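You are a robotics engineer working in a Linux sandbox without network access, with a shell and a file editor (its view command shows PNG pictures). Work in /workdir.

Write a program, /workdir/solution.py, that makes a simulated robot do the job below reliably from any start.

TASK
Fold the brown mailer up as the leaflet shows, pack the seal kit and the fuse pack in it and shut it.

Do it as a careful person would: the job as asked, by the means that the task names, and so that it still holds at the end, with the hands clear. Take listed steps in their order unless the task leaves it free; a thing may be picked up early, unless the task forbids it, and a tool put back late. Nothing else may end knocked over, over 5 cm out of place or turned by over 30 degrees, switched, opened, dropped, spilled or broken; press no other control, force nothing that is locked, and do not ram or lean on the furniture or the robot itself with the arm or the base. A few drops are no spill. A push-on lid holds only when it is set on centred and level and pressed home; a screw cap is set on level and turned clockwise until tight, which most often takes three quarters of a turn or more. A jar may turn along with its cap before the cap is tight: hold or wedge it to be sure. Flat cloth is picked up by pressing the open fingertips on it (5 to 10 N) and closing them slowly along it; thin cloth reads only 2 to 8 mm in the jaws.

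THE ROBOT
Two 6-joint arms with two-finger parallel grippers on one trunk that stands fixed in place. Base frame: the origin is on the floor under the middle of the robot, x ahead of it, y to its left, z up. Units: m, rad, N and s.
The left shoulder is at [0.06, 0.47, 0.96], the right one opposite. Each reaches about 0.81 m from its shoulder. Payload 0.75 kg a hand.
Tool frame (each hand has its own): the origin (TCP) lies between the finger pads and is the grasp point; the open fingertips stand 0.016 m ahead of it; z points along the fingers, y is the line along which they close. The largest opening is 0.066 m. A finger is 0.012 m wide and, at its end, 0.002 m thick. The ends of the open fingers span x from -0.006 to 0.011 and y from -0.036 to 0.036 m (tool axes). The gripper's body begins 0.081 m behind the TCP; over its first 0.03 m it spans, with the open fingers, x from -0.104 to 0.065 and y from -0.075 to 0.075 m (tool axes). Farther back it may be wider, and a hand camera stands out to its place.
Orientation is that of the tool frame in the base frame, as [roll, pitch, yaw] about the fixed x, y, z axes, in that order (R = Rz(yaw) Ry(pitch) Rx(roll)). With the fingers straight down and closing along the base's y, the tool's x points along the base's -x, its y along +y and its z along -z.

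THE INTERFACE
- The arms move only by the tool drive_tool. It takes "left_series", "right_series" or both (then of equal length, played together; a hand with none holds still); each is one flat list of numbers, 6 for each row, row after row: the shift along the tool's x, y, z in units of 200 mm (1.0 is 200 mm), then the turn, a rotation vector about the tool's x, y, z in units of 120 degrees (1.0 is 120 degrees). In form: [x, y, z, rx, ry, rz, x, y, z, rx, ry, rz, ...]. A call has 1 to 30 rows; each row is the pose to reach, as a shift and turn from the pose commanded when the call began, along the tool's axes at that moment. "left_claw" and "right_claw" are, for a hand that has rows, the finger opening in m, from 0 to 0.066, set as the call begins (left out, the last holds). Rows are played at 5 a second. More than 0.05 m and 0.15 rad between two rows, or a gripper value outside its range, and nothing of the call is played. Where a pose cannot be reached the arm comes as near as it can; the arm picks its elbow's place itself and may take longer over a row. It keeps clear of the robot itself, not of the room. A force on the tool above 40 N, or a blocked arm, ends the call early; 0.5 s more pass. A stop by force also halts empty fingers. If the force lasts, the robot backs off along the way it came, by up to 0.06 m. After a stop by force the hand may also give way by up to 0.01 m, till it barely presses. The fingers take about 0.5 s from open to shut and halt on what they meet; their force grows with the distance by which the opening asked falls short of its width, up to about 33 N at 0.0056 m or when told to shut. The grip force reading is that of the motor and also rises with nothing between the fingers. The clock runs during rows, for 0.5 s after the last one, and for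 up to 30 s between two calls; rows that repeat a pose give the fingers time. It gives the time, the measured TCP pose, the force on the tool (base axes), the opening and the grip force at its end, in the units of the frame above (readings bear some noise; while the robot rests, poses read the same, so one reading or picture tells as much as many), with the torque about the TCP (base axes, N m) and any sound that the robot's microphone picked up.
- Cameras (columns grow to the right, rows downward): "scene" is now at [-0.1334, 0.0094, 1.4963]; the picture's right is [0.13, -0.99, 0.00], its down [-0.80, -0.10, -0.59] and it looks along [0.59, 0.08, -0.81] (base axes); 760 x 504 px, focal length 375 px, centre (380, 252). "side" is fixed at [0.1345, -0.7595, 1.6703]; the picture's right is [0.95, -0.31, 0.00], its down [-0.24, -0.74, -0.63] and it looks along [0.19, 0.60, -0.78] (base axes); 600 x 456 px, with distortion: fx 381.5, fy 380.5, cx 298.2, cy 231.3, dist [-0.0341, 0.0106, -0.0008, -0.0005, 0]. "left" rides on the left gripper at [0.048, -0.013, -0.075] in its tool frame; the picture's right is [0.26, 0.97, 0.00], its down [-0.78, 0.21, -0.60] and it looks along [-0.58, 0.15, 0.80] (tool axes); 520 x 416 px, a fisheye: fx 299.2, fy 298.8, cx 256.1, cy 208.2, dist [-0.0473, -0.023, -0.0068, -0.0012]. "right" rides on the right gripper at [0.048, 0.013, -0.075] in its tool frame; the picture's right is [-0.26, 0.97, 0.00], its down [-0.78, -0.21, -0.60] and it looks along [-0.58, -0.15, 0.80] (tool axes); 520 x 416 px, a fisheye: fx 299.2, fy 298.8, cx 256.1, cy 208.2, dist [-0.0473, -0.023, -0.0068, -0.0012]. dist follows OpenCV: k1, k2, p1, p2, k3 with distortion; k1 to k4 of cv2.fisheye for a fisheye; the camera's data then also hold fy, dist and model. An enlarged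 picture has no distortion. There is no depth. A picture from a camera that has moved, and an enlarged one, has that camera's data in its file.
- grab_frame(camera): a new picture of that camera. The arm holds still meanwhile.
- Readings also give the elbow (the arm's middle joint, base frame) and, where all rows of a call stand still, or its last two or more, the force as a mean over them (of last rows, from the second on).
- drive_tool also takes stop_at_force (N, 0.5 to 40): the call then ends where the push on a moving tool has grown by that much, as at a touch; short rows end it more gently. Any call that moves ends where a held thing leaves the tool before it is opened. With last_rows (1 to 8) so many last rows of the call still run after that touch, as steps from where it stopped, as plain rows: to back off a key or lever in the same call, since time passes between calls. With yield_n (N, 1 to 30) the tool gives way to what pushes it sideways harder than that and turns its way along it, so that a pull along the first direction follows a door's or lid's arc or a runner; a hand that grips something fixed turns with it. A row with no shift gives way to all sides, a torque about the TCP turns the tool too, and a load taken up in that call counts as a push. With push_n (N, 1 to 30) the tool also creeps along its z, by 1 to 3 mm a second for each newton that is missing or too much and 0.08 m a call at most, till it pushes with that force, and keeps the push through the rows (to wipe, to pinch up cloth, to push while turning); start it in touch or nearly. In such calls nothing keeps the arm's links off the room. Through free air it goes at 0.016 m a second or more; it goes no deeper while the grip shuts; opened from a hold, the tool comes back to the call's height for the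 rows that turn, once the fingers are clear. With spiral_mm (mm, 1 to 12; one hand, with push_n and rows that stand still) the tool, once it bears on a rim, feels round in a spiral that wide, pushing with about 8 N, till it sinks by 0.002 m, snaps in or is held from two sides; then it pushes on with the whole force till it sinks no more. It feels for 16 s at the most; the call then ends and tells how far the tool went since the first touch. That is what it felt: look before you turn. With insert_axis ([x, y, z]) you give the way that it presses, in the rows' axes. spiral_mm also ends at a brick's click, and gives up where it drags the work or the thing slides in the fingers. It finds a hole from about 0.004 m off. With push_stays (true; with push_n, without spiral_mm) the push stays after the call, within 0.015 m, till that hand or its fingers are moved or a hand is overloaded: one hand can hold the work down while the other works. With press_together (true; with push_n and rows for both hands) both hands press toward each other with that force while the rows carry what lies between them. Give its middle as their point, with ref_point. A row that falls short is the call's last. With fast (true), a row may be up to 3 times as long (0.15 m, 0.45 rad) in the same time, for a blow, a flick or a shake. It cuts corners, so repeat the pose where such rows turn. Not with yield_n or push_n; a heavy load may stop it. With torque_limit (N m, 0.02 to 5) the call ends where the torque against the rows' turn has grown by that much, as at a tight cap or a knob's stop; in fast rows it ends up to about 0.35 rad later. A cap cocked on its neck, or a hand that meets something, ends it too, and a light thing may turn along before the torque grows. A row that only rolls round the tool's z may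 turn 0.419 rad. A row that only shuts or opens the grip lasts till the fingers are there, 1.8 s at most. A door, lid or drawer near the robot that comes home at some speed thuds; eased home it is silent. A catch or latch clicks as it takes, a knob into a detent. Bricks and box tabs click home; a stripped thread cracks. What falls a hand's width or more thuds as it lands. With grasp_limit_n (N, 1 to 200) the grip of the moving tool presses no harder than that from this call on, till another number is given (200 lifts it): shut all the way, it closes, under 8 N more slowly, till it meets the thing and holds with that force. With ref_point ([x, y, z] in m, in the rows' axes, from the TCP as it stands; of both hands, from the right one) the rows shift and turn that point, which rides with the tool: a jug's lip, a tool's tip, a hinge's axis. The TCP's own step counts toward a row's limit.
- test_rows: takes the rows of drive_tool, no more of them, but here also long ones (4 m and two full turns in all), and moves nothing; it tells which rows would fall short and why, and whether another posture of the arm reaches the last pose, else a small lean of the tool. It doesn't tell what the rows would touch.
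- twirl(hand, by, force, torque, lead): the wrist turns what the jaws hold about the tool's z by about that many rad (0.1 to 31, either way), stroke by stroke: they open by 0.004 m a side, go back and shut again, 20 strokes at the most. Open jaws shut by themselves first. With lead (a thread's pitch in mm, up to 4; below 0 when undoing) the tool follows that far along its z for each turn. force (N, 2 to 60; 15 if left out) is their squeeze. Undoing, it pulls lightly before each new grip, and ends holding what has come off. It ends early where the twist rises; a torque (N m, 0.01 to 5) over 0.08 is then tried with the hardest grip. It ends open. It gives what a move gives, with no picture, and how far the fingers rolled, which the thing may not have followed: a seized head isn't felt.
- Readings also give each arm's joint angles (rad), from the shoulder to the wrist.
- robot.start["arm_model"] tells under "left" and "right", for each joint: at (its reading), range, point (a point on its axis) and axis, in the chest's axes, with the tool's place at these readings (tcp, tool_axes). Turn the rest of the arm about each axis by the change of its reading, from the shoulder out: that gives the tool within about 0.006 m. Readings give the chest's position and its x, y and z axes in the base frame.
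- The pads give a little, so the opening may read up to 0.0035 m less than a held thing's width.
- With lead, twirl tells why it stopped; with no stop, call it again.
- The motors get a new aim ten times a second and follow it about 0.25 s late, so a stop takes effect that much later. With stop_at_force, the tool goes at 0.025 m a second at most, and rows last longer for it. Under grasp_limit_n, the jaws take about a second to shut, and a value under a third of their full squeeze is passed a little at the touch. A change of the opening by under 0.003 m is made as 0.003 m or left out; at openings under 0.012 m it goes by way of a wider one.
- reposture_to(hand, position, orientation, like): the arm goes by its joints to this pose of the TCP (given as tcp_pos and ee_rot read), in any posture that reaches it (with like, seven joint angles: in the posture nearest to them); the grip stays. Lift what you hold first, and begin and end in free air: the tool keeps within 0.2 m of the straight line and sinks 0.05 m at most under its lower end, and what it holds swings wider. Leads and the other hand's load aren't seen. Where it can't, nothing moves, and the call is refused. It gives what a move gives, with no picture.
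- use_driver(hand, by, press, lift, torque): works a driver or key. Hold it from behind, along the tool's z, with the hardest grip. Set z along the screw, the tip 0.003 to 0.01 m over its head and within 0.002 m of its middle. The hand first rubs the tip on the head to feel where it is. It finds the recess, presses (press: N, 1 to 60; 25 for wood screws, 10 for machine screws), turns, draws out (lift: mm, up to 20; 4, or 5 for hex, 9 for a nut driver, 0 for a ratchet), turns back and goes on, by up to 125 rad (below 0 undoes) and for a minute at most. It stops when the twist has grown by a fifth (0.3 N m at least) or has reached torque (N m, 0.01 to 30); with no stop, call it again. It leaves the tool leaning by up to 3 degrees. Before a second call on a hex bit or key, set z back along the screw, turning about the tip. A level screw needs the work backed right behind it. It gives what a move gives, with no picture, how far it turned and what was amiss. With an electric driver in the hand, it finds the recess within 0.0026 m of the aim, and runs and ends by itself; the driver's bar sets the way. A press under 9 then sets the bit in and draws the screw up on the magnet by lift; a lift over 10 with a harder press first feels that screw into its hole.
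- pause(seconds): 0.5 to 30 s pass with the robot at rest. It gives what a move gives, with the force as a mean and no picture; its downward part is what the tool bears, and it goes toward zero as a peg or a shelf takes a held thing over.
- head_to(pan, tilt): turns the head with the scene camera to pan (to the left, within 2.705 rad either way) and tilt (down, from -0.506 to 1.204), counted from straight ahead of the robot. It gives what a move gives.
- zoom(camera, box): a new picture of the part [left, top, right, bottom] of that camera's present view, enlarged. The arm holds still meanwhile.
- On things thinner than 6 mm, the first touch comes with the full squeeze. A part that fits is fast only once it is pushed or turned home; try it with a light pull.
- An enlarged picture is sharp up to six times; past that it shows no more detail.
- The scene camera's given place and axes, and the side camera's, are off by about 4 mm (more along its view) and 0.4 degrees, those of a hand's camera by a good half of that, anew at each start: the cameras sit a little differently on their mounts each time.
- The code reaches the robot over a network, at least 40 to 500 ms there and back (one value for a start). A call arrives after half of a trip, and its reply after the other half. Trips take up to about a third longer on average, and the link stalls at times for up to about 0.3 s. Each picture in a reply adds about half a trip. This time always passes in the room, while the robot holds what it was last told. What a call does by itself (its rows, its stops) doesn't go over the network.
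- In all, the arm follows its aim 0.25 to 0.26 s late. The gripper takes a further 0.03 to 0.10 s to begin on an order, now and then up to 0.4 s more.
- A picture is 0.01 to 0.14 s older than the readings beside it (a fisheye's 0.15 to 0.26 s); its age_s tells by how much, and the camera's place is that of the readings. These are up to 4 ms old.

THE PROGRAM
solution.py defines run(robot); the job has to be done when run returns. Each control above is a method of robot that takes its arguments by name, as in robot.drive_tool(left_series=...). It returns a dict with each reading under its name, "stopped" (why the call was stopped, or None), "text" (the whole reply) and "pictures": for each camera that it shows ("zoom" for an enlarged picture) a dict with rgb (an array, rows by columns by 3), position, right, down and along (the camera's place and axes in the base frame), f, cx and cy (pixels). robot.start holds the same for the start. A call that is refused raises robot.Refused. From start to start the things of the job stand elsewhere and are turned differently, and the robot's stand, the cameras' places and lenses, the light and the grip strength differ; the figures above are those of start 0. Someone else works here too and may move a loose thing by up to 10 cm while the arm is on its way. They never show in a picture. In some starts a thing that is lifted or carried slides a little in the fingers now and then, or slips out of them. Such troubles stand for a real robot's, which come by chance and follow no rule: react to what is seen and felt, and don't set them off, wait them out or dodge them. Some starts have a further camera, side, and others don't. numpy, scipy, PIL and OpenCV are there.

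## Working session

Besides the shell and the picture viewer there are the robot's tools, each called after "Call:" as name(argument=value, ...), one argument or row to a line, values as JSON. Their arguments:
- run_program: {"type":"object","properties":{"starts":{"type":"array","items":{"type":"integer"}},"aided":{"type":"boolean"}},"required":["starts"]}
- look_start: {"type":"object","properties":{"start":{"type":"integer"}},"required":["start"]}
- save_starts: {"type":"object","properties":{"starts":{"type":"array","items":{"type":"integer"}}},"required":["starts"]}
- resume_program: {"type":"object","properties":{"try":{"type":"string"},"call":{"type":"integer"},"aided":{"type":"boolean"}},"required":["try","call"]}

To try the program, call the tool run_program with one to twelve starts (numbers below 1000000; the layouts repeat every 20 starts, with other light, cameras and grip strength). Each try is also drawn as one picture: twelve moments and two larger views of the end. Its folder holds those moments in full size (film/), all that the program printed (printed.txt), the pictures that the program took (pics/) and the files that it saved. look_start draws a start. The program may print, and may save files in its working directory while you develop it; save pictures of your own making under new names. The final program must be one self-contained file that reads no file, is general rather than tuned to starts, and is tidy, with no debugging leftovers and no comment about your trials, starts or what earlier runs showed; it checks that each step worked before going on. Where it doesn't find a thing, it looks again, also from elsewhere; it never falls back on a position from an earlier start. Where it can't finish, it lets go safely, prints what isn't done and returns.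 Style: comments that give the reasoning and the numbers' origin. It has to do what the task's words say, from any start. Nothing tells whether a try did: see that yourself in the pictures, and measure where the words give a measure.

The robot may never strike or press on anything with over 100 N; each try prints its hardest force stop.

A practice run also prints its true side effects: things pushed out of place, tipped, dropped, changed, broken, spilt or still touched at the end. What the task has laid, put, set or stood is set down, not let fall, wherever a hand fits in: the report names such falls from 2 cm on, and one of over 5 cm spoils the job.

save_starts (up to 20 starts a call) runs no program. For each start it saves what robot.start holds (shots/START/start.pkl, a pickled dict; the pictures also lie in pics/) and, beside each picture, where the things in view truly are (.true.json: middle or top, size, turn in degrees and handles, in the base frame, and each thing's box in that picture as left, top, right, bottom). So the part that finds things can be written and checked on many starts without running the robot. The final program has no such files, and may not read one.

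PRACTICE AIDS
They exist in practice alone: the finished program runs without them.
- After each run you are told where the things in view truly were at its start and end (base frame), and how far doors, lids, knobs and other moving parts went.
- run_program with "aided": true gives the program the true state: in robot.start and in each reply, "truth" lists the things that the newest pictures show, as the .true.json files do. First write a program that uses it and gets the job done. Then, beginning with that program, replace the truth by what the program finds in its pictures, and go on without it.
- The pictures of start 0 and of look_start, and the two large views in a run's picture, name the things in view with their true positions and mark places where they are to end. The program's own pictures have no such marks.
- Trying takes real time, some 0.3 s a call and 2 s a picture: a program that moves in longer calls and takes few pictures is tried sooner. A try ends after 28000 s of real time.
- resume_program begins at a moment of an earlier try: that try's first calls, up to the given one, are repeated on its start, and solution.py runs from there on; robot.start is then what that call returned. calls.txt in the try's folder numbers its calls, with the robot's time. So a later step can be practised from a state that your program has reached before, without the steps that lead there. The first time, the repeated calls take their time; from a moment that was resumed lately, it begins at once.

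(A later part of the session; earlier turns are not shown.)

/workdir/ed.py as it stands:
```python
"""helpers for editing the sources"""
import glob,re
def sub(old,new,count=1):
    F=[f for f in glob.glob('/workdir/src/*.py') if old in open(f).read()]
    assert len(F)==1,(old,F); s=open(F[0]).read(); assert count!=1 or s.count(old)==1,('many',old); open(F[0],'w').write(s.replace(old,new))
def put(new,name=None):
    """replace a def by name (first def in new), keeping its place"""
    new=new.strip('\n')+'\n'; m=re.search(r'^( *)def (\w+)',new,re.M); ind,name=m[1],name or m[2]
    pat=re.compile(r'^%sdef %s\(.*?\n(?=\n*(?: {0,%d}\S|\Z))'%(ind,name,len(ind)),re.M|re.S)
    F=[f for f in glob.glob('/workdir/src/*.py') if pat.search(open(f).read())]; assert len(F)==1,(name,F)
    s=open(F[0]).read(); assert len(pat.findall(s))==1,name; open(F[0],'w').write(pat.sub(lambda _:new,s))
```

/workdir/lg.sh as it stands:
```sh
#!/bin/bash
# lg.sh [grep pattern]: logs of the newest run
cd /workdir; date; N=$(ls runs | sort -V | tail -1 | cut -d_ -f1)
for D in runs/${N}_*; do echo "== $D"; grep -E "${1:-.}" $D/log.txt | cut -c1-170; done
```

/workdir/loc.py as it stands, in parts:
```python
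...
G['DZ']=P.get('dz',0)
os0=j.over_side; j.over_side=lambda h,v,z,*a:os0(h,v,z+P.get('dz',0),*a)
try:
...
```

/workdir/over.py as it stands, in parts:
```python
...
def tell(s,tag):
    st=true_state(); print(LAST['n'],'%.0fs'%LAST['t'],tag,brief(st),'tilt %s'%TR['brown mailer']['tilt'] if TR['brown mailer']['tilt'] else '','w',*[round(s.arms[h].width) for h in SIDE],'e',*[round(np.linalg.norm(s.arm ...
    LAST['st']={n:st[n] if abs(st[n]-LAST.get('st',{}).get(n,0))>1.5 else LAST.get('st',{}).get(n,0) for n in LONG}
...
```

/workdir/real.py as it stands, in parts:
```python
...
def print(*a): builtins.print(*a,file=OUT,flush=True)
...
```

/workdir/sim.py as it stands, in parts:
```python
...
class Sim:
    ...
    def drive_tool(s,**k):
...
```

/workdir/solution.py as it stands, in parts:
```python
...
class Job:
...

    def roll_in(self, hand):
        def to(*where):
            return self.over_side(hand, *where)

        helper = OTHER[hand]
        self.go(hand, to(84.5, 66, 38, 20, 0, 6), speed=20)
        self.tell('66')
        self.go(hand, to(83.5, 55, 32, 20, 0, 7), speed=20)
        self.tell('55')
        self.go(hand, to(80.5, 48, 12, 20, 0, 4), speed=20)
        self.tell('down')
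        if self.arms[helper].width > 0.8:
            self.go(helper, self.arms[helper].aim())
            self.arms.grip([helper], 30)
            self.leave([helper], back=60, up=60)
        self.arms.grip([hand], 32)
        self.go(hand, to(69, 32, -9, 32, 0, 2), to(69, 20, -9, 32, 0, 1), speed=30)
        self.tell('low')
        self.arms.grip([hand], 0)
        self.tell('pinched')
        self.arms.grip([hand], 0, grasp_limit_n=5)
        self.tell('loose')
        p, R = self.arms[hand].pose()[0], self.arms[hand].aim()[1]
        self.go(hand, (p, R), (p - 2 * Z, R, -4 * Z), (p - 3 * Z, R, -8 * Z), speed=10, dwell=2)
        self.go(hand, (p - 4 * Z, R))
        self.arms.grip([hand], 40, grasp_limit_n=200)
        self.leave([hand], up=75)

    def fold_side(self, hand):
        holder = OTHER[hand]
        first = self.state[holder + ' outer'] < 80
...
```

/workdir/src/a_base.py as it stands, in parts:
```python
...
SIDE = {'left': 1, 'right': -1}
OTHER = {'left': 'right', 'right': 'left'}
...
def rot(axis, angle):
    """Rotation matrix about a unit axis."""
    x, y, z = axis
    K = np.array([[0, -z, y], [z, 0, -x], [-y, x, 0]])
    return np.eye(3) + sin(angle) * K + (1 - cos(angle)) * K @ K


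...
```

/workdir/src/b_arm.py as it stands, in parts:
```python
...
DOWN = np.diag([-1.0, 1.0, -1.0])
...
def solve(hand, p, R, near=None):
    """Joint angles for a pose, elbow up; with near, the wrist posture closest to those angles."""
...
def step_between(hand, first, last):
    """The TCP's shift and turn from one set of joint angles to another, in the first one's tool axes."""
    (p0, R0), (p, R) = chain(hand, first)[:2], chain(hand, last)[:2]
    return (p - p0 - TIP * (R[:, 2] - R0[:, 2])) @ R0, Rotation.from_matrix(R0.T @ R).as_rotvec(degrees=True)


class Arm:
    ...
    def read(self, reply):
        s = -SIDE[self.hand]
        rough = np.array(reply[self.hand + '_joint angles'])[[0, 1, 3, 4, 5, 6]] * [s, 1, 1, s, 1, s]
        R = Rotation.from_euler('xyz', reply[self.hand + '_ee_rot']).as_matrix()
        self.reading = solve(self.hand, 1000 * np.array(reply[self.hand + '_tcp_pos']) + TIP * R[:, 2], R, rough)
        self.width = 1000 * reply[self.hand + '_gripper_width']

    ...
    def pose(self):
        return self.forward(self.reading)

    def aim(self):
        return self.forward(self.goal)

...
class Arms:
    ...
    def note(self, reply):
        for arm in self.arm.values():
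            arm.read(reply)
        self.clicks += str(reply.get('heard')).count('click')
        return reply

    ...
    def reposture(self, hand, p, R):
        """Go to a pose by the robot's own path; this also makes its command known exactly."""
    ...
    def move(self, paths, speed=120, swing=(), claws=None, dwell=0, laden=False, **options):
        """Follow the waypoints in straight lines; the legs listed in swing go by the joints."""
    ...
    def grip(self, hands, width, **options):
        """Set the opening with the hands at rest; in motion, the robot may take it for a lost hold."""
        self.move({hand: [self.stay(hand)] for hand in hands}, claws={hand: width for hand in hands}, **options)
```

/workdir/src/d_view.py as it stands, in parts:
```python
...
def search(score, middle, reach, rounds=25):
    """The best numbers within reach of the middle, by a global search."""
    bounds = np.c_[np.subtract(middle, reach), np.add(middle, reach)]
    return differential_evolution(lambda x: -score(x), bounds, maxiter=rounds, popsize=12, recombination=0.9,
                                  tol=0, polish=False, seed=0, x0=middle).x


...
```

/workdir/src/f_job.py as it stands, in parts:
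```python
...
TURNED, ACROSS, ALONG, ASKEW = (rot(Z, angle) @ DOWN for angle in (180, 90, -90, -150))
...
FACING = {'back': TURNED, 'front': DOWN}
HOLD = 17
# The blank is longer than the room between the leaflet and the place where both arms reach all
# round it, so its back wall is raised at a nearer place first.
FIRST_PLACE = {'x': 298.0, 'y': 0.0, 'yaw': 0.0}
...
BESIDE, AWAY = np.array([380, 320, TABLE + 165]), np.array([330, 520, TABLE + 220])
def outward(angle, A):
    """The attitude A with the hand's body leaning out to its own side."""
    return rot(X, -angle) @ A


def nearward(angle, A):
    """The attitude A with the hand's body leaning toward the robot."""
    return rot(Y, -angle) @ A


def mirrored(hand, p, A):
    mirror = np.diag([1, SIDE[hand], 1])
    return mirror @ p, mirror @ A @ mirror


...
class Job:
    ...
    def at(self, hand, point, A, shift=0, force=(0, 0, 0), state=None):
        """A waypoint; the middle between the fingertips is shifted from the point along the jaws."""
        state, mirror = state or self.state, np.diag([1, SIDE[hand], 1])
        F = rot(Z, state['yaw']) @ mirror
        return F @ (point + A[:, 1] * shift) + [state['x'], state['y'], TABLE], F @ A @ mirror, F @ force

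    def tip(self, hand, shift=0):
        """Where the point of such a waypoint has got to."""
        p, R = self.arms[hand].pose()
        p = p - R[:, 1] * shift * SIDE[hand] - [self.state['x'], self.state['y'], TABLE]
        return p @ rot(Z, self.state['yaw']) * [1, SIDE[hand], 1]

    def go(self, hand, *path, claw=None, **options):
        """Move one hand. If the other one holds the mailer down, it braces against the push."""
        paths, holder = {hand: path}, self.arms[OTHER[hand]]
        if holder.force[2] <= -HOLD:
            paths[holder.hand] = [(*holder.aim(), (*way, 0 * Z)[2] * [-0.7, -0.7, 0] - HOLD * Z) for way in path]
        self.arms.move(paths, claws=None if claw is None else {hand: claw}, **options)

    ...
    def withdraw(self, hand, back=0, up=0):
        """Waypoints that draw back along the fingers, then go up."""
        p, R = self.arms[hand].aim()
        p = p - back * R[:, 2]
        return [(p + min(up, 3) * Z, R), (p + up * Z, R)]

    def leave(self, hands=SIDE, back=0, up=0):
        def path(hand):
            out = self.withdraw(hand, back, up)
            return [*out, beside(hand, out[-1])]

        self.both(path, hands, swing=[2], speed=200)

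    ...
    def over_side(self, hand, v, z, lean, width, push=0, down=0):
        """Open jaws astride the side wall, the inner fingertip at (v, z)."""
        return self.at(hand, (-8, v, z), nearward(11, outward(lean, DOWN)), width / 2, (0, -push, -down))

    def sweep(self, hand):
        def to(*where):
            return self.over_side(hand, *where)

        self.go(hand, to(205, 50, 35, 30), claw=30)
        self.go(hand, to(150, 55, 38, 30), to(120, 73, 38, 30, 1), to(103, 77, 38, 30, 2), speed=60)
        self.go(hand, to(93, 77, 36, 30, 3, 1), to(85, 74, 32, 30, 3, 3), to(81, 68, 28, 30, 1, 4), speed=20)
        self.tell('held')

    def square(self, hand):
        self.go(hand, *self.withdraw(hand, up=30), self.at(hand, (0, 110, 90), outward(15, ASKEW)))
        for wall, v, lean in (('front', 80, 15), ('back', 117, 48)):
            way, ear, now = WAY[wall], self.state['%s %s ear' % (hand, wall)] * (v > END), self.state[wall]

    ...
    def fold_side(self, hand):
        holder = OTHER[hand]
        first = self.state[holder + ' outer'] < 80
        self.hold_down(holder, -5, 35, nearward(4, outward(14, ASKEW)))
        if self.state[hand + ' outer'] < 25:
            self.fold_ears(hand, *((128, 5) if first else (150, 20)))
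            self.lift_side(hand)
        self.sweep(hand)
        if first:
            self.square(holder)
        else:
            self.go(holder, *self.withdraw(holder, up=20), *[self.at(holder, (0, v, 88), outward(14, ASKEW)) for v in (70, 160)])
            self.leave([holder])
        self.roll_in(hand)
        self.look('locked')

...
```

```bash
cd /workdir && python - <<'E'
from ed import *
put('''
    def sweep(self, hand):
        def to(v, z, *force):
            return self.over_side(hand, v, z, 38, GAP, *force)

        self.go(hand, to(205, 50), claw=GAP)
        self.go(hand, to(150, 53), to(120, 70, 1), to(103, 72.5, 2), speed=60)
        self.tell('met %s' % self.tip(hand, GAP / 2).round(1))
        self.go(hand, to(97, 72.5, 6, 3), to(92, 71, 7, 9), speed=15)
        self.tell('swept %s' % self.tip(hand, GAP / 2).round(1))
        self.go(hand, to(90, 69, 2, 9), speed=15)
        self.tell('held %s' % self.tip(hand, GAP / 2).round(1))
''')
sub('HOLD = 17\n','HOLD = 17\nGAP = 15\n')
put('''
    def roll_in(self, hand):
        def to(*where):
            return self.over_side(hand, *where)

        helper = OTHER[hand]
        self.go(hand, to(88, 66, 38, GAP, 5, 14), speed=15)
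        self.tell('66 %s' % self.tip(hand, GAP / 2).round(1))
        self.go(hand, to(87, 60, 30, GAP, 2, 16), speed=15, dwell=10)
        self.tell('55 %s' % self.tip(hand, GAP / 2).round(1))
        self.go(hand, to(85, 54, 12, GAP, 1, 14), speed=15)
        self.tell('down %s' % self.tip(hand, GAP / 2).round(1))
        self.go(hand, to(85, 54, 12, GAP, 0, 4), speed=15)
        if self.arms[helper].width > 0.8:
            self.go(helper, self.arms[helper].aim())
            self.arms.grip([helper], 30)
            self.leave([helper], back=60, up=60)
        self.arms.grip([hand], 32)
        self.go(hand, to(69, 32, -9, 32, 0, 2), to(69, 20, -9, 32, 0, 1), speed=30)
        self.tell('low')
        self.arms.grip([hand], 0)
        self.tell('pinched')
        self.arms.grip([hand], 0, grasp_limit_n=5)
        self.tell('loose')
        p, R = self.arms[hand].pose()[0], self.arms[hand].aim()[1]
        self.go(hand, (p, R), (p - 2 * Z, R, -4 * Z), (p - 3 * Z, R, -8 * Z), speed=10, dwell=2)
        self.go(hand, (p - 4 * Z, R))
        self.arms.grip([hand], 40, grasp_limit_n=200)
        self.leave([hand], up=75)
''')
E
sed -i 's/rolled|opened|held/s met|swept|held/' tmp/ri.sh; cat > tmp/ri.sh <<'E'
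#!/bin/bash
cd /workdir
for p in "$@"; do (python loc.py 6 raise_wall:front fold_side:left $p > "tmp/o_l.txt"; ) & python loc.py 6 fold_side:left fold_side:right $p > tmp/o_r.txt; wait
echo "== $p"; cat tmp/o_l.txt tmp/o_r.txt | grep -E "s met|swept|held|s 66|s 55|down|low|pinched|Err|Fail|STOP" | cut -d' ' -f3- | cut -c1-150; done
E
python loc.py 6 raise_wall:front fold_side:left | tail -3;  tmp/ri.sh "kt=1.4 ki=0.7" "kt=1.4 ki=0.7 dz=2.5" "kt=1.4 ki=0.7 dz=-2.5"
```

```text
Failed: force

real 12s
== kt=1.4 ki=0.7
met [ -5.9 103.3  74. ] 409 -0 -0.3 | lfe=88 lbe=88 lo=86 li=30  w 15 0 e 3 2
swept [-6.7 90.5 72.8] 409 -0 -0.3 | lfe=103 lbe=100 lo=94 lt=24  w 15 0 e 3 2
held [-6.6 89.8 72.1] 409 -0 -0.3 | lt=30 li=32  w 15 0 e 3 2
66 [-5.6 87.  67.4] 410 -1 0.0 | lt=68 li=46  w 15 3 e 3 2
55 [-7.3 86.8 57.3] 410 -1 0.0 | lo=88 lt=75 li=80  w 16 3 e 3 2
down [-13.1  84.8  44. ] 409 -1 0.3 | lt=64 li=103  w 15 3 e 11 3
low 410 0 -0.3 | back=82 lt=58 li=99  w 32 30 e 2 0
pinched 411 -9 0.3 | lo=90 lt=63 li=117  w 9 30 e 2 0
met [ -6.7 102.7  73.7] 414 -13 0.3 | rfe=89 rbe=89 ro=86 ri=29  w 0 15 e 2 2
swept [-7.6 91.2 71.8] 414 -13 0.3 | rfe=95 rbe=95 ro=91 rt=40 ri=34  w 0 15 e 3 1
held [-7.4 90.  70.9] 414 -12 0.3 | rt=47 ri=37  w 0 15 e 3 2
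66 [-8.  86.1 66. ] 413 -12 0.3 | rfe=90 rbe=90 rt=68 ri=52  w 0 16 e 0 2
55 [-8.9 86.7 56.6] 413 -12 0.6 | ro=88 rt=71 ri=85  w 0 16 e 0 4
down [-14.4  86.4  43.2] 411 -14 0.9 | rt=63 ri=103  w 0 15 e 0 13
low 412 -13 1.5 | ro=90 rt=58 ri=99  w 0 32 e 0 2
pinched 415 -3 -0.3 | rt=62 ri=118  w 0 9 e 0 2
== kt=1.4 ki=0.7 dz=2.5
met [ -6.2 103.2  76.3] 409 -0 -0.3 | lfe=88 lbe=87 lo=85 li=30  w 15 0 e 2 2
swept [-8.1 89.8 73.7] 409 -0 -0.3 | lfe=94 lbe=95 lo=91 lt=25 li=46  w 15 0 e 2 2
held [-8.1 89.1 72.5] 409 -0 -0.3 | lt=30 li=53  w 15 0 e 1 2
66 [-8.9 86.  69.5] 409 -1 -0.6 | li=64  w 16 3 e 2 2
55 [-9.6 87.5 57.8] 409 -1 -0.3 | lo=87 lt=63 li=91  w 16 3 e 5 3
down [-12.   85.3  47.8] 409 -1 -0.3 | back=89 lt=58 li=105  w 15 3 e 10 3
low 409 -1 -0.3 | back=83 lt=52 rbe=-7  w 32 30 e 2 0
pinched 411 -9 0.3 | lo=90 lt=56 li=124  w 9 30 e 2 0
met [ -7.  102.6  76. ] 414 -13 0.3 | rfe=89 rbe=89 ro=85 ri=30  w 0 15 e 2 1
swept [-9.1 89.7 73. ] 414 -13 0.3 | ro=90 rt=33 ri=44  w 0 15 e 3 3
held [-9.1 88.8 71.7] 414 -13 0.3 | rt=38 ri=50  w 0 15 e 3 2
66 [-9.7 86.2 67.7] 413 -12 0.3 | rt=55 ri=57  w 0 16 e 0 3
55 [-10.4  86.9  57.9] 413 -12 0.3 | ro=88 rt=68 ri=85  w 0 16 e 0 5
down [-13.8  84.9  47.2] 411 -12 0.9 | rt=62 ri=102  w 0 15 e 0 11
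low 411 -12 1.5 | rt=57 ri=99  w 0 32 e 0 2
pinched 415 -3 -0.3 | ro=90 rt=62 ri=118  w 0 9 e 0 2
== kt=1.4 ki=0.7 dz=-2.5
met [ -5.6 103.7  71.3] 409 -0 -0.3 | lfe=88 lbe=88 lo=87  w 15 0 e 3 2
swept [-5.9 91.7 70.4] 409 -0 -0.3 | lfe=110 lbe=105 lo=96 lt=19 li=26  w 15 0 e 3 2
held [-5.5 92.2 68.5] 409 -0 -0.3 |   w 15 0 e 4 2
jaws missed the back wall
met [ -6.2 103.1  71.3] 414 -13 0.3 | rfe=89 rbe=89 ro=87  w 0 15 e 2 2
swept [-6.3 93.8 70.3] 414 -12 0.3 | rfe=104 rbe=104 ro=92 rt=36  w 0 15 e 2 3
held [-5.8 93.5 69.5] 414 -12 0.3 | rt=43  w 0 15 e 2 5
66 [-3.2 92.5 66.3] 415 -8 0.3 | rt=26 ri=25  w 0 15 e 0 7
55 [-23.7  91.9  36.2] 418 41 -7.3 | rfe=84 rbe=86 ro=48 rt=18  w 0 15 e 0 27
down [-19.4  92.9  32.8] 418 42 -7.6 | ro=51 ri=33  w 0 15 e 0 23
low 424 85 -6.1 | ro=32 rt=30 ri=58  w 0 32 e 0 5
pinched 424 85 -6.4 |   w 0 0 e 0 4
```

```bash
cd /workdir && python - <<'E'
from ed import *
put('''
    def over_side(self, hand, v, z, push=0, down=0, lean=60):
        """Half-open jaws astride the side wall from outside, the upper fingertip at (v, z)."""
        return self.at(hand, (-4, v, z), outward(lean, DOWN), GAP / 2, (0, -push, -down))
''')
put('''
    def sweep(self, hand):
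        def to(*where):
            return self.over_side(hand, *where)

        self.go(hand, to(205, 50), claw=GAP)
        self.go(hand, to(150, 55), to(120, 73, 1), to(103, 77, 2), speed=60)
        self.go(hand, to(93, 77, 3, 1), to(85, 74, 3, 3), to(83, 70, 1.5, 4), speed=20)
        self.tell('held %s' % self.tip(hand, GAP / 2).round(1))
''')
sub('GAP = 15\n','GAP = 34\n')
put('''
    def roll_in(self, hand):
        helper = OTHER[hand]

        def both(*stages, **options):
            self.arms.move({hand: [self.over_side(hand, 82.5, 60, push + 1.5, down) for _, _, push, down in stages],
                            helper: [inside(*stage[:3]) for stage in stages]}, **options)

        def inside(v, z, push=0):
            return self.at(helper, (-4, -v, z), nearward(5, outward(40, TURNED)), force=(0, -push, 0))

        self.go(hand, self.over_side(hand, 82.5, 60, 1.5, 7), speed=15)
        self.tell('down %s' % self.tip(hand, GAP / 2).round(1))
        if self.arms[helper].width > 0.8:
            self.go(helper, self.arms[helper].aim())
            self.arms.grip([helper], 30)
            self.go(helper, *self.withdraw(helper, 60, 40))
        else:
            self.go(helper, *self.withdraw(helper, up=60))
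        self.go(helper, inside(10, 85), inside(50, 50), swing=[0], claw=0)
        self.tell('near')
        both((62, 26, 1, 4), (78, 17, 3, 2), (89, 15, 6, 2), speed=25)
        self.tell('closed %s %s' % (self.tip(hand, GAP / 2).round(1), self.tip(helper).round(1)))
        both((89, 14, 3, 16), dwell=3)
        self.tell('pressed %s' % self.tip(hand, GAP / 2).round(1))
        both((75, 22, 0, 2))
        self.go(helper, inside(20, 90))
        self.leave([helper], up=20)
        self.go(hand, self.over_side(hand, 84, 75))
        self.leave([hand], back=40)
''')
sub('''        else:
            self.go(holder, *self.withdraw(holder, up=20), *[self.at(holder, (0, v, 88), outward(14, ASKEW)) for v in (70, 160)])
            self.leave([holder])
''','')
s=open('loc.py').read(); s=s.replace("j.over_side=lambda h,v,z,*a:os0(h,v,z+P.get('dz',0),*a)","j.over_side=lambda h,v,z,*a,**k:os0(h,v,z+P.get('dz',0),*a,**k)"); open('loc.py','w').write(s)
E
python loc.py 6 raise_wall:front fold_side:left fold_side:right near=25 kt=1.4 ki=0.7 -v 180,15,420,36,48,12,90,70 | sed -n '/free/,/locked/p;/Err\|Fail/p' | cut -c1-200
```

```text
Failed: a pose is out of the left arm's reach(1, array([-0.51,  1.27,  0.2 , -0.17,  1.72,  0.23]))Traceback (most recent call last):
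  File "/workdir/loc.py", line 27, in <module>
    v=[float(x) for x in view.split(',')]; s.sheet('tmp/a.png',v[0],v[1],(0,v[7] if len(v)>7 else 0,v[6] if len(v)>6 else 70),v[2],int(v[5]) if len(v)>5 else 12,calls=v[3:5] or None)
                                           ~~~~~~~^^^^^^^^^^^^^^^^^^^^^^^^^^^^^^^^^^^^^^^^^^^^^^^^^^^^^^^^^^^^^^^^^^^^^^^^^^^^^^^^^^^^^^^^^^^^^^^^^^^^^^^^^^^^^^^^^^^^^^^^^^^^^^^^^^^^
  File "/workdir/sim.py", line 181, in sheet
    s.d.qpos[:]=F[i][1]; mujoco.mj_kinematics(s.m,s.d); a=-np.array([cos(az)*cos(el),sin(az)*cos(el),sin(el)]); r=unit(np.cross(a,Z))
                ~^^^
IndexError: list index out of range
```

View /workdir/tmp/a.png

```text
The path /workdir/tmp/a.png does not exist. Please provide a valid path.
```

```bash
cd /workdir && python loc.py 6 raise_wall:front fold_side:left near=25 kt=1.4 ki=0.7 | cut -c1-200 | tail -20
```

```text
   touch 5 R:rail/R front ear=15mm
   touch 6 R:rail/R front ear=15mm
   touch 7 R:rail/R front ear=15mm
   touch 8 R:rail/R front ear=9mm table/L:rail=8mm L inner/L:rail=14.1N
8 202s ear 413 -4 -5.3 | front=77 back=77 lfe=-4 lbe=59 li=23 rfe=-6 ro=2 ri=2  w 0 0 e 33 4
   touch 9 R:rail/R front ear=17mm L inner/L:rail=4.9N
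   touch 10 R:rail/R front ear=17mm
   touch 11 R:rail/R front ear=17mm table/L:rail=11mm front/R:rail=19mm
11 211s ear 459 -21 -44.0 | front=81 back=73 lfe=17 lbe=33 li=36 rfe=-9 rt=3  w 0 0 e 9 8
   touch 12 table/L:rail=18mm
13 216s ears 459 -21 -44.0 | lt=-2  w 0 0 e 0 7
, in lift_side
  File "<string>", line 803, in pry
  File "<string>", line 688, in enter
  File "<string>", line 685, in both
  File "<string>", line 210, in move
  File "<string>", line 204, in plan
Failed: a pose is out of the left arm's reach(1, array([-0.51,  1.27,  0.2 , -0.17,  1.72,  0.23]))

real 4s
```

```bash
cd /workdir && python loc.py 6 raise_wall:front fold_side:left fold_side:right kt=1.4 ki=0.7 -v 180,15,420,35,46,12,90,70 | sed -n '/free/,/locked/p;/Err\|Fail/p' | cut -c1-200
```

```text
22 242s free 409 -0 -0.3 | front=75 back=70 lfe=71 lbe=66 lo=36 lt=6 li=27  w 40 0 e 0 2
25 250s held [-2.9 84.4 71.4] 409 -0 -0.3 | lfe=100 lbe=99 lo=93 lt=31 li=52  w 34 0 e 2 2
29 259s pulled 409 -1 -0.3 | front=88 lfe=90 lbe=93 lo=90 lt=35 li=55  w 34 3 e 2 3
35 269s pulled 409 -2 -0.3 | front=84 back=88 lbe=89 li=58 rbe=-9  w 34 3 e 1 2
36 270s down [-3.3 80.8 63.9] 409 -2 -0.3 | lt=48 li=74  w 35 3 e 4 2
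   WARN 40 {'right limit q6'}
40 278s near 410 -2 -0.3 | front=83 back=82 lo=88 lt=49 li=76  w 35 0 e 3 0
   WARN 41 {'right limit q6'}
41 282s closed [-2.8 81.5 61.2] [ -3.8 -89.4  21.1] 410 -1 -0.3 | lo=90 lt=55 li=125  w 34 0 e 2 6
42 284s pressed [-2.8 82.  59.7] 410 -0 -0.3 | lt=63 li=117 tilt 1 w 35 0 e 1 5
   WARN 44 {'right limit q6'}
   WARN 45 {'right limit q6'}
47 297s locked 412 -31 2.3 | front=80 back=76 lfe=78 lbe=75 lo=47 lt=30 li=67 rbe=-7  w 34 0 e 0 0
66 357s free 412 -31 2.3 | front=75 back=70 lfe=70 lo=40 rfe=70 rbe=66 ro=36 rt=6 ri=27  w 0 40 e 2 0
   touch 67 L inner/L:rail=0mm L inner/L:fish=0.5N
   touch 68 L inner/L:rail=0mm L inner/L:fish=0.5N
   touch 69 L inner/L:rail=0mm L inner/L:fish=0.5N
69 365s held [-2.9 84.7 71.4] 412 -31 2.3 | front=73 lbe=64 rfe=98 rbe=98 ro=92 rt=31 ri=53  w 0 34 e 2 2
   touch 70 L inner/L:rail=0mm L inner/L:fish=0.8N
73 373s pulled 412 -30 2.6 | front=82 lfe=73 lo=32 lt=26 li=67 rfe=90 rbe=94 ro=90 rt=36  w 3 34 e 3 2
   touch 79 L inner/L:fish=2mm
79 384s pulled 414 -29 0.9 | back=89 lfe=70 lbe=66 lo=-0 lt=30 li=87 rbe=89 ro=87 ri=61  w 3 34 e 1 1
   touch 80 L inner/L:fish=3mm
80 385s down [-3.  81.6 63.1] 414 -29 0.9 | lt=27 li=90 rt=47 ri=78  w 3 35 e 1 3
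   touch 81 L inner/L:fish=3mm
   touch 82 L inner/L:fish=3mm
84 396s near 414 -27 0.3 | back=80 lbe=69 lo=29 li=62 rfe=88 ro=84 rt=45 ri=84  w 0 35 e 0 2
85 399s closed [-2.7 81.6 60.1] [ -4.8 -89.3  19.4] 411 -30 2.0 | rfe=90 ro=90 rt=54 ri=126 tilt 2 w 0 35 e 4 2
86 401s pressed [-2.8 82.2 58.3] 412 -30 2.3 | rt=61 ri=119 tilt 3 w 0 35 e 4 2
   WARN 89 {'left limit q6'}
91 415s locked 413 -1 -0.3 | front=79 back=76 lo=36 rfe=77 rbe=75 ro=48 rt=29 ri=68  w 0 34 e 0 0
```

View /workdir/tmp/a.png

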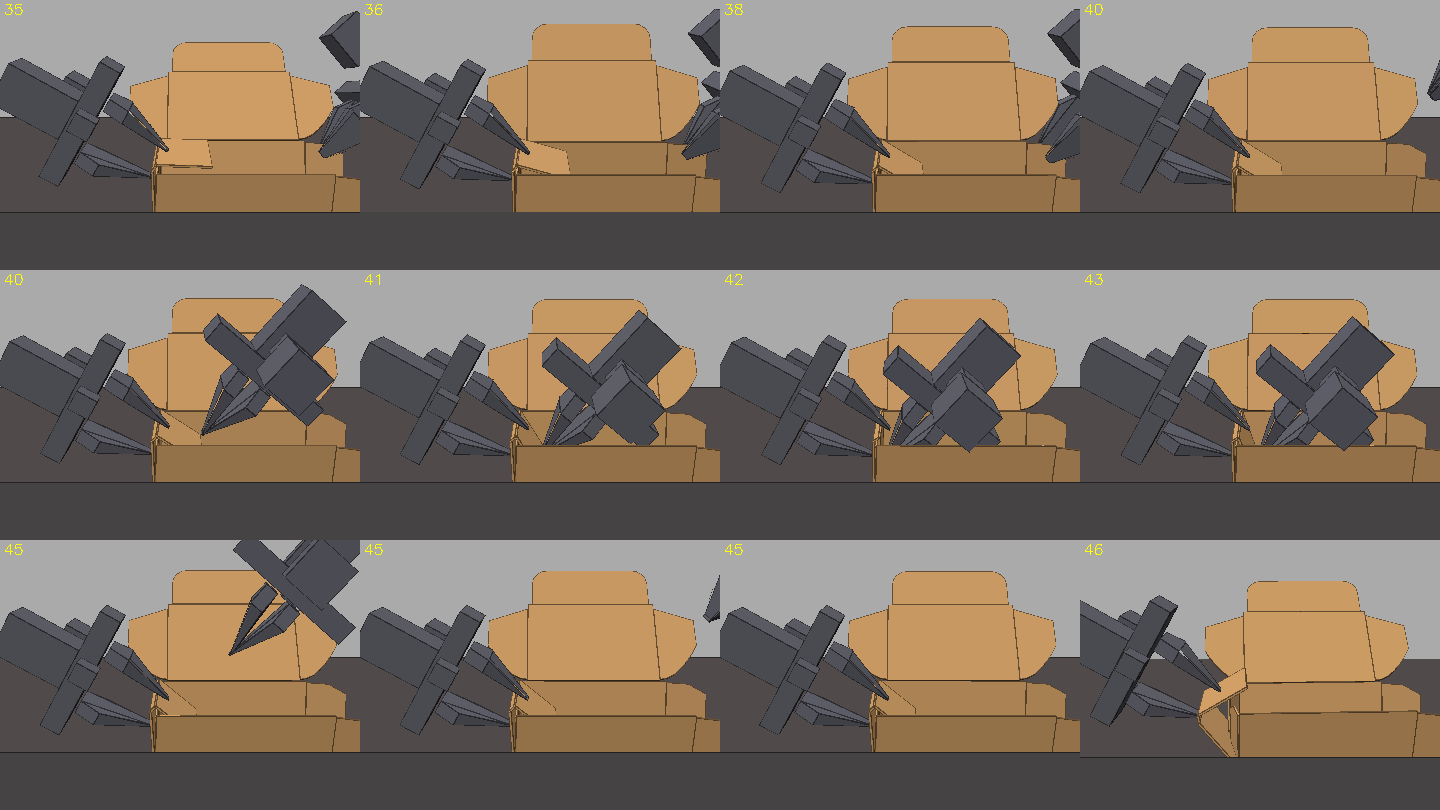

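```bash
cd /workdir && cat > tmp/x.py <<'E'
j.state=dict(x=410,y=0,yaw=0); U=130
for h in SIDE: j.arms.reposture(h,*mirrored(h,AWAY,DOWN))
def probe(name,A,u,z):
    p,R,_=j.at('right',(u,30,z+U),A); j.arms.reposture('right',p,R); q0=j.arms['right'].command
    rows=[step_between('right',q0,solve('right',p+Y*(60+4*i),R,q0)) for i in range(30)]
    r=robot.test_rows(right_series=(np.array(rows)/[[200],[120]]).ravel().tolist()); t=r['text']; m=re.search(r'row[s]? (\d+)',t); print(name,u,z,'v=',26+4*int(m[1]) if m else None,t[:110].replace('\n',' '))
for nm,pose,w in (('A60',j.at('left',(-4,82.5,60+U),outward(60,DOWN),17),34),('Apinch',j.at('left',(-35,94,25+U),nearward(45,DOWN)),10)):
    j.arms.reposture('right',*mirrored('right',AWAY,DOWN)); j.arms.reposture('left',*pose[:2]); j.arms.grip(['left'],w); j.arms.grip(['right'],0); print(nm)
    if nm=='A60':
        probe('T30',nearward(5,outward(30,TURNED)),-4,15); probe('T45',nearward(5,outward(45,rot(Z,-170)@DOWN)),-4,15); probe('T55',nearward(5,outward(55,rot(Z,-170)@DOWN)),-4,20); probe('AC40',outward(40,ACROSS),-10,20); probe('D45',nearward(5,outward(45,DOWN)),-4,15)
    else:
        probe('T45',outward(45,rot(Z,-170)@DOWN),25,68); probe('AC50',outward(50,ACROSS),10,68); probe('T60',outward(60,rot(Z,-170)@DOWN),25,68)
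E
python real.py tmp/x.py
```

```text
(no output)
```

Call:
run_program(
  starts=[6],
  aided=true,
)

```text
start 6: the program ran to its end; ended at 42 s after 28 calls; force stops 0; side effects: none; picture: runs/067_start6/film.png
truly, at the start (base frame, m): brown mailer middle [0.343, -0.005, 0.741], turned -83.0 degrees; seal kit middle [0.539, 0.279, 0.749], turned 55.0 degrees; brown mailer inside top [0.347, -0.004, 0.743], turned -83.0 degrees; fuse pack middle [0.5, -0.23, 0.749], turned -88.0 degrees; brown mailer left outer wall middle [0.327, 0.124, 0.741], turned to -0.0 degrees (shut 90.0, open 0.0); brown mailer left wall top middle [0.323, 0.159, 0.741], turned to 0.0 degrees (shut 90.0, open 0.0); brown mailer left inner wall middle [0.318, 0.193, 0.741], turned to 0.0 degrees (shut 90.0, open 0.0); brown mailer left back ear middle [0.416, 0.126, 0.741], turned to 0.0 degrees (shut 90.0, open 0.0); brown mailer left front ear middle [0.239, 0.104, 0.741], turned to -0.0 degrees (shut 90.0, open 0.0); brown mailer back wall middle [0.433, 0.006, 0.741], turned to -0.0 degrees (shut 90.0, open 0.0); brown mailer front wall middle [0.253, -0.016, 0.741], turned to 0.0 degrees (shut 90.0, open 0.0); brown mailer left lid wing middle [0.508, 0.127, 0.741], turned to 0.0 degrees (shut 90.0, open 0.0); brown mailer lid middle [0.521, 0.017, 0.741], turned to -0.0 degrees (shut 90.0, open 0.0); brown mailer right outer wall middle [0.359, -0.134, 0.741], turned to -0.0 degrees (shut 90.0, open 0.0); brown mailer right back ear middle [0.446, -0.114, 0.741], turned to 0.0 degrees (shut 90.0, open 0.0); brown mailer right front ear middle [0.269, -0.136, 0.741], turned to -0.0 degrees (shut 90.0, open 0.0)
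truly, at the end (base frame, m): brown mailer middle [0.343, -0.005, 0.741], turned -83.0 degrees; seal kit middle [0.539, 0.279, 0.749], turned 55.0 degrees; brown mailer inside top [0.347, -0.004, 0.743], turned -83.0 degrees; fuse pack middle [0.5, -0.23, 0.749], turned -88.0 degrees; brown mailer left outer wall middle [0.327, 0.124, 0.741], turned to -0.0 degrees (shut 90.0, open 0.0); brown mailer left wall top middle [0.323, 0.159, 0.741], turned to 0.0 degrees (shut 90.0, open 0.0); brown mailer left back ear middle [0.416, 0.126, 0.741], turned to 0.0 degrees (shut 90.0, open 0.0); brown mailer left inner wall middle [0.318, 0.193, 0.741], turned to 0.0 degrees (shut 90.0, open 0.0); brown mailer left front ear middle [0.239, 0.104, 0.741], turned to -0.0 degrees (shut 90.0, open 0.0); brown mailer back wall middle [0.433, 0.006, 0.741], turned to -0.0 degrees (shut 90.0, open 0.0); brown mailer front wall middle [0.253, -0.016, 0.741], turned to 0.0 degrees (shut 90.0, open 0.0); brown mailer right back ear middle [0.446, -0.114, 0.741], turned to 0.0 degrees (shut 90.0, open 0.0); brown mailer left lid wing middle [0.508, 0.127, 0.741], turned to 0.0 degrees (shut 90.0, open 0.0); brown mailer lid middle [0.521, 0.017, 0.741], turned to -0.0 degrees (shut 90.0, open 0.0); brown mailer right lid wing middle [0.535, -0.093, 0.741], turned to 0.0 degrees (shut 90.0, open 0.0); brown mailer right outer wall middle [0.359, -0.134, 0.741], turned to -0.0 degrees (shut 90.0, open 0.0)
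truly, parts that move: brown mailer left outer wall turns from 90 (shut) to 0 (open) degrees: -0 at the start, -0 to -0 on the way, -0 at the end; brown mailer left wall top turns from 90 (shut) to 0 (open) degrees: 0 at the start, 0 to 0 on the way, 0 at the end; brown mailer left inner wall turns from 90 (shut) to 0 (open) degrees: 0 at the start, 0 to 0 on the way, 0 at the end; brown mailer left back ear turns from 90 (shut) to 0 (open) degrees: 0 at the start, 0 to 0 on the way, 0 at the end; brown mailer left front ear turns from 90 (shut) to 0 (open) degrees: -0 at the start, -0 to -0 on the way, -0 at the end; brown mailer back wall turns from 90 (shut) to 0 (open) degrees: -0 at the start, -0 to -0 on the way, -0 at the end; brown mailer front wall turns from 90 (shut) to 0 (open) degrees: 0 at the start, 0 to 0 on the way, 0 at the end; brown mailer left lid wing turns from 90 (shut) to 0 (open) degrees: 0 at the start, 0 to 0 on the way, 0 at the end
```

```bash
cd /workdir && ./lg.sh
```

```text
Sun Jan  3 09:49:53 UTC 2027
== runs/067_start6
A60
T30 -4 15 v= None every row is in reach
T45 -4 15 v= None every row is in reach
T55 -4 20 v= 54 right hand would fall short: row 7, 8, 9, 10, 11, 12, 13, 14, 15, 16, 17, 18, 19, 20, 21, 22, 23, 24, 25, 26, 
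AC40 -10 20 v= None every row is in reach
D45 -4 15 v= None every row is in reach
Apinch
T45 25 68 v= None every row is in reach
AC50 10 68 v= None every row is in reach
T60 25 68 v= 30 right hand would fall short: row 1, 2, 3, 4, 5, 6, 7, 8, 9, 10, 11, 12, 13, 14, 15, 16, 17, 18, 19, 20, 21, 22
```

```bash
cd /workdir && cat > tmp/x.py <<'E'
j.state=dict(x=410,y=0,yaw=0); U=130
for h in SIDE: j.arms.reposture(h,*mirrored(h,AWAY,DOWN))
def probe(name,A,u,z):
    p,R,_=j.at('right',(u,30,z+U),A); j.arms.reposture('right',p,R); q0=j.arms['right'].command
    rows=[step_between('right',q0,solve('right',p+Y*(30+5*i),R,q0)) for i in range(26)]; S=(np.array(rows)/[[200],[120]]).ravel().tolist()
    r=robot.test_rows(right_series=S,left_series=[0.]*len(S)); t=r['text']; print(name,u,z,t[:45],t[-90:].replace('\n',' '))
    r=j.arms.note(j.robot.drive_tool(right_series=S)); print('    got',j.tip('right').round(),j.tip('left').round())
for nm,pose,w in (('A60',j.at('left',(-4,82.5,60+U),outward(60,DOWN),17),34),('Apinch',j.at('left',(-35,94,25+U),nearward(45,DOWN)),10)):
    j.arms.reposture('right',*mirrored('right',AWAY,DOWN)); j.arms.reposture('left',*pose[:2]); j.arms.grip(['left'],w); j.arms.grip(['right'],0); print(nm)
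    if nm=='A60':
        probe('T30',nearward(5,outward(30,TURNED)),-4,15); probe('T45',nearward(5,outward(45,rot(Z,-170)@DOWN)),-4,15); probe('AC40',outward(40,ACROSS),-10,20)
    else:
        probe('T45',outward(45,rot(Z,-170)@DOWN),25,68); probe('AC50',outward(50,ACROSS),10,68)
E
python real.py tmp/x.py
```

```text
(no output)
```

Call:
run_program(
  starts=[6],
  aided=true,
)

```text
start 6: the program ran to its end; ended at 19 s after 12 calls; force stops 0; side effects: none; picture: runs/068_start6/film.png
truly, at the start (base frame, m): brown mailer middle [0.343, -0.005, 0.741], turned -83.0 degrees; seal kit middle [0.539, 0.279, 0.749], turned 55.0 degrees; brown mailer inside top [0.347, -0.004, 0.743], turned -83.0 degrees; fuse pack middle [0.5, -0.23, 0.749], turned -88.0 degrees; brown mailer left outer wall middle [0.327, 0.124, 0.741], turned to -0.0 degrees (shut 90.0, open 0.0); brown mailer left wall top middle [0.323, 0.159, 0.741], turned to 0.0 degrees (shut 90.0, open 0.0); brown mailer left inner wall middle [0.318, 0.193, 0.741], turned to 0.0 degrees (shut 90.0, open 0.0); brown mailer left back ear middle [0.416, 0.126, 0.741], turned to 0.0 degrees (shut 90.0, open 0.0); brown mailer left front ear middle [0.239, 0.104, 0.741], turned to -0.0 degrees (shut 90.0, open 0.0); brown mailer back wall middle [0.433, 0.006, 0.741], turned to -0.0 degrees (shut 90.0, open 0.0); brown mailer front wall middle [0.253, -0.016, 0.741], turned to 0.0 degrees (shut 90.0, open 0.0); brown mailer left lid wing middle [0.508, 0.127, 0.741], turned to 0.0 degrees (shut 90.0, open 0.0); brown mailer lid middle [0.521, 0.017, 0.741], turned to -0.0 degrees (shut 90.0, open 0.0); brown mailer right outer wall middle [0.359, -0.134, 0.741], turned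 to -0.0 degrees (shut 90.0, open 0.0); brown mailer right back ear middle [0.446, -0.114, 0.741], turned to 0.0 degrees (shut 90.0, open 0.0); brown mailer right front ear middle [0.269, -0.136, 0.741], turned to -0.0 degrees (shut 90.0, open 0.0)
truly, at the end (base frame, m): brown mailer middle [0.343, -0.005, 0.741], turned -83.0 degrees; seal kit middle [0.539, 0.279, 0.749], turned 55.0 degrees; brown mailer inside top [0.347, -0.004, 0.743], turned -83.0 degrees; fuse pack middle [0.5, -0.23, 0.749], turned -88.0 degrees; brown mailer left back ear middle [0.416, 0.126, 0.741], turned to 0.0 degrees (shut 90.0, open 0.0); brown mailer left outer wall middle [0.327, 0.124, 0.741], turned to -0.0 degrees (shut 90.0, open 0.0); brown mailer left lid wing middle [0.508, 0.127, 0.741], turned to 0.0 degrees (shut 90.0, open 0.0); brown mailer back wall middle [0.433, 0.006, 0.741], turned to -0.0 degrees (shut 90.0, open 0.0); brown mailer left wall top middle [0.323, 0.159, 0.741], turned to 0.0 degrees (shut 90.0, open 0.0); brown mailer left inner wall middle [0.318, 0.193, 0.741], turned to 0.0 degrees (shut 90.0, open 0.0); brown mailer lid middle [0.521, 0.017, 0.741], turned to -0.0 degrees (shut 90.0, open 0.0); brown mailer left front ear middle [0.239, 0.104, 0.741], turned to -0.0 degrees (shut 90.0, open 0.0); brown mailer front wall middle [0.253, -0.016, 0.741], turned to 0.0 degrees (shut 90.0, open 0.0); brown mailer tuck flap middle [0.605, 0.027, 0.741], turned to -0.0 degrees (shut 90.0, open 0.0); brown mailer right back ear middle [0.446, -0.114, 0.741], turned to 0.0 degrees (shut 90.0, open 0.0); brown mailer right lid wing middle [0.535, -0.093, 0.741], turned to 0.0 degrees (shut 90.0, open 0.0)
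truly, parts that move: brown mailer left outer wall turns from 90 (shut) to 0 (open) degrees: -0 at the start, -0 to -0 on the way, -0 at the end; brown mailer left wall top turns from 90 (shut) to 0 (open) degrees: 0 at the start, 0 to 0 on the way, 0 at the end; brown mailer left inner wall turns from 90 (shut) to 0 (open) degrees: 0 at the start, 0 to 0 on the way, 0 at the end; brown mailer left back ear turns from 90 (shut) to 0 (open) degrees: 0 at the start, 0 to 0 on the way, 0 at the end; brown mailer left front ear turns from 90 (shut) to 0 (open) degrees: -0 at the start, -0 to -0 on the way, -0 at the end; brown mailer back wall turns from 90 (shut) to 0 (open) degrees: -0 at the start, -0 to -0 on the way, -0 at the end; brown mailer front wall turns from 90 (shut) to 0 (open) degrees: 0 at the start, 0 to 0 on the way, 0 at the end; brown mailer left lid wing turns from 90 (shut) to 0 (open) degrees: 0 at the start, 0 to 0 on the way, 0 at the end
```

```bash
cd /workdir && ./lg.sh
```

```text
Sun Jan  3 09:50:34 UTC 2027
== runs/068_start6
A60
T30 -4 15 every row is in reach every row is in reach
    got [   5. -114.  133.] [ -2. 100. 167.]
^^^^^^^^^^^^^
        like=np.insert(q * [s, 1, 1, s, 1, s], 2, 0).tolist()))
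        ^^^^^^^^^^^^^^^^^^^^^^^^^^^^^^^^^^^^^^^^^^^^^^^^^^^^^^
  File "solution.py", line 1066, in <lambda>
    def __getattr__(s,n): return lambda **k:(snapshot(),remember(getattr(s.r,n)(**k)))[1]
                                                                 ~~~~~~~~~~~~~~^^^^^
           ~~~~~~~~~~~~^^
Refused: it found no way there; nothing moved
```

```bash
cd /workdir
python - <<'E'
from ed import *
put('''
    def over_side(self, hand, v, z, push=0, down=0, lean=66, gap=GAP):
        """Half-open jaws astride the side wall from outside, the upper fingertip at (v, z)."""
        return self.at(hand, (-4, v, z), outward(lean, DOWN), gap / 2, (0, -push, -down))
''')
put('''
    def sweep(self, hand):
        def to(*where):
            return self.over_side(hand, *where)

        self.go(hand, to(205, 50, 0, 0, 55), claw=GAP)
        self.go(hand, to(150, 55, 0, 0, 58), to(120, 73, 1), to(103, 77, 2), speed=60)
        self.go(hand, to(93, 77, 3, 1), to(87, 75, 3, 3), to(85, 71, 1.5, 4), speed=20)
        self.tell('held %s' % self.tip(hand, GAP / 2).round(1))
''')
sub('GAP = 34\n','GAP = 36\n')
put('''
    def roll_in(self, hand):
        helper = OTHER[hand]

        def both(*stages, **options):
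            self.arms.move({hand: [self.over_side(hand, 85, 62, push + 1, down) for _, _, push, down in stages],
                            helper: [inside(*stage[:3]) for stage in stages]}, **options)

        def inside(v, z, push=0):
            return self.at(helper, (-4, -v, z), nearward(5, outward(36, rot(Z, -165) @ DOWN)), force=(0, -push, -push / 2))

        self.go(hand, self.over_side(hand, 85, 62, 1.5, 8), speed=15)
        self.tell('down %s' % self.tip(hand, GAP / 2).round(1))
        if self.arms[helper].width > 0.8:
            self.go(helper, self.arms[helper].aim())
            self.arms.grip([helper], 30)
            self.go(helper, *self.withdraw(helper, 60, 40))
        else:
            self.go(helper, *self.withdraw(helper, up=60))
        self.go(helper, inside(10, 85), inside(50, 60), swing=[0], claw=0)
        self.tell('near')
        both((62, 28, 1, 4), (78, 17, 3, 3), (89, 15, 6, 3), speed=25)
        self.tell('closed %s %s' % (self.tip(hand, GAP / 2).round(1), self.tip(helper).round(1)))
        for down in (10, 15, 20, 25):
            self.arms.move({hand: [self.over_side(hand, 85, 62 - down / 8, 4, down, 66, GAP + 6)], helper: [inside(89, 15 - down / 8, 4)]}, claws={hand: GAP + 6}, dwell=1)
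            self.tell('pressed %s' % self.tip(hand, GAP / 2 + 3).round(1))
        both((75, 22, 0, 2))
        self.go(helper, inside(20, 90))
        self.leave([helper], up=20)
        self.go(hand, self.over_side(hand, 90, 75))
        self.leave([hand], back=40)
''')
E
cat > tmp/ri.sh <<'E'
#!/bin/bash
cd /workdir
for p in "$@"; do (python loc.py 6 raise_wall:front fold_side:left $p > "tmp/o_l.txt"; ) & python loc.py 6 fold_side:left fold_side:right $p > tmp/o_r.txt; wait
echo "== $p"; cat tmp/o_l.txt tmp/o_r.txt | sed -n '/ held/,/locked/p;/Err\|Fail/p' | grep -v pulled | cut -d' ' -f3- | cut -c1-150; done
E
tmp/ri.sh "kt=1.4 ki=0.7" "kt=1.2 ki=1"
```

```text
== kt=1.4 ki=0.7
held [-2.8 85.9 72.4] 409 -0 -0.3 | lfe=94 lbe=95 lo=91 lt=27 li=54  w 36 0 e 2 2
down [-3.1 84.5 69.3] 409 -1 -0.3 | lt=34 li=68  w 36 3 e 7 2
near 409 -2 -0.3 | front=83 back=83 lt=41 li=75  w 37 0 e 5 0
closed [-2.9 83.2 64.4] [ -4.3 -87.5  17.7] 409 -1 -0.3 | lt=55 li=125  w 36 0 e 3 3
pressed [-4.5 83.1 62. ] 408 1 -0.6 | lt=58 li=122 rbe=-7  w 42 0 e 2 2
pressed [-4.5 83.3 61.3] 408 1 -0.6 | lt=62 li=118 tilt 1 w 43 0 e 2 2
pressed [-4.5 83.6 59.7] 408 1 -0.6 | lt=72 li=108 tilt 2 w 43 0 e 2 2
 click left
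 touch 45 front/R:rail=6mm
pressed [-4.6 83.5 56.9] 408 1 -0.6 | lt=91 li=90 ro=-2 tilt 3 w 44 0 e 2 3
 touch 46 front/R:rail=3mm
locked 399 231 11.5 |  tilt 4 w 42 0 e 1 0
held [-3.4 86.  71.8] 414 -13 0.3 | rfe=90 rbe=90 ro=90 rt=33 ri=52  w 0 36 e 2 1
down [-3.4 84.2 66.3] 414 -12 0.3 | rt=52 ri=61  w 0 37 e 2 4
near 414 -12 0.3 |   w 0 37 e 0 4
closed [-3.6 83.7 64.4] [ -5.8 -87.9  16.5] 413 -12 0.6 | rt=57 ri=123  w 0 36 e 3 3
pressed [-5.2 83.  62. ] 412 -14 0.6 | rt=59 ri=121  w 0 43 e 3 3
pressed [-5.1 83.2 61.1] 412 -14 0.6 | rt=64 ri=117 tilt 1 w 0 43 e 3 2
pressed [-5.  83.5 59.8] 412 -14 0.6 | rt=72 ri=109 tilt 2 w 0 43 e 3 2
 click right
pressed [-5.2 83.4 56.9] 412 -14 0.6 | rt=91 ri=90 tilt 3 w 0 43 e 4 3
 touch 35 front/L:rail=3mm
locked 408 -14 1.8 |   w 0 42 e 0 0
== kt=1.2 ki=1
held [-3.3 85.6 72.6] 409 -0 -0.3 | lfe=96 lbe=98 lo=92 lt=37 li=32  w 36 0 e 2 2
down [-2.9 83.7 69.1] 410 -2 0.0 | lt=54 li=37  w 37 3 e 7 2
near 410 -2 0.0 | front=83 back=84 lt=65 li=42  w 37 0 e 5 0
 click left
closed [-3.9 83.3 62.1] [ -4.8 -87.3  16.5] 409 -1 -0.3 | lt=91 li=90  w 36 0 e 2 2
pressed [-5.8 83.2 59.1] 408 1 -0.3 |   w 43 0 e 3 2
pressed [-5.7 83.3 58.6] 408 1 -0.3 |   w 43 0 e 3 2
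pressed [-5.7 83.5 57.9] 408 1 -0.6 |  tilt 1 w 43 0 e 3 2
pressed [-5.7 83.7 57.2] 408 1 -0.6 |  tilt 2 w 43 0 e 3 2
 touch 46 front/R:rail=3mm
locked 404 1 -1.8 |   w 42 0 e 0 0
held [-3.9 86.  71.7] 414 -13 0.3 | rfe=90 rbe=90 ro=90 rt=46 ri=30  w 0 36 e 2 1
down [-3.8 84.2 66.8] 414 -12 0.3 | rt=65 ri=36  w 0 37 e 2 5
near 414 -12 0.3 | rt=67  w 0 37 e 0 4
 click right
closed [-4.6 83.6 62.4] [ -5.3 -87.7  16.4] 413 -12 0.3 | rt=91 ri=90  w 0 36 e 2 2
pressed [-6.3 83.2 59.2] 412 -14 0.6 |   w 0 43 e 3 3
pressed [-6.3 83.4 58.6] 412 -14 0.6 |   w 0 43 e 3 3
pressed [-6.2 83.5 58. ] 412 -14 0.6 |  tilt 1 w 0 43 e 3 3
pressed [-6.2 83.7 57.3] 412 -14 0.6 |  tilt 2 w 0 44 e 3 3
 touch 35 front/L:rail=4mm
locked 409 -14 1.5 |   w 0 42 e 0 0
```

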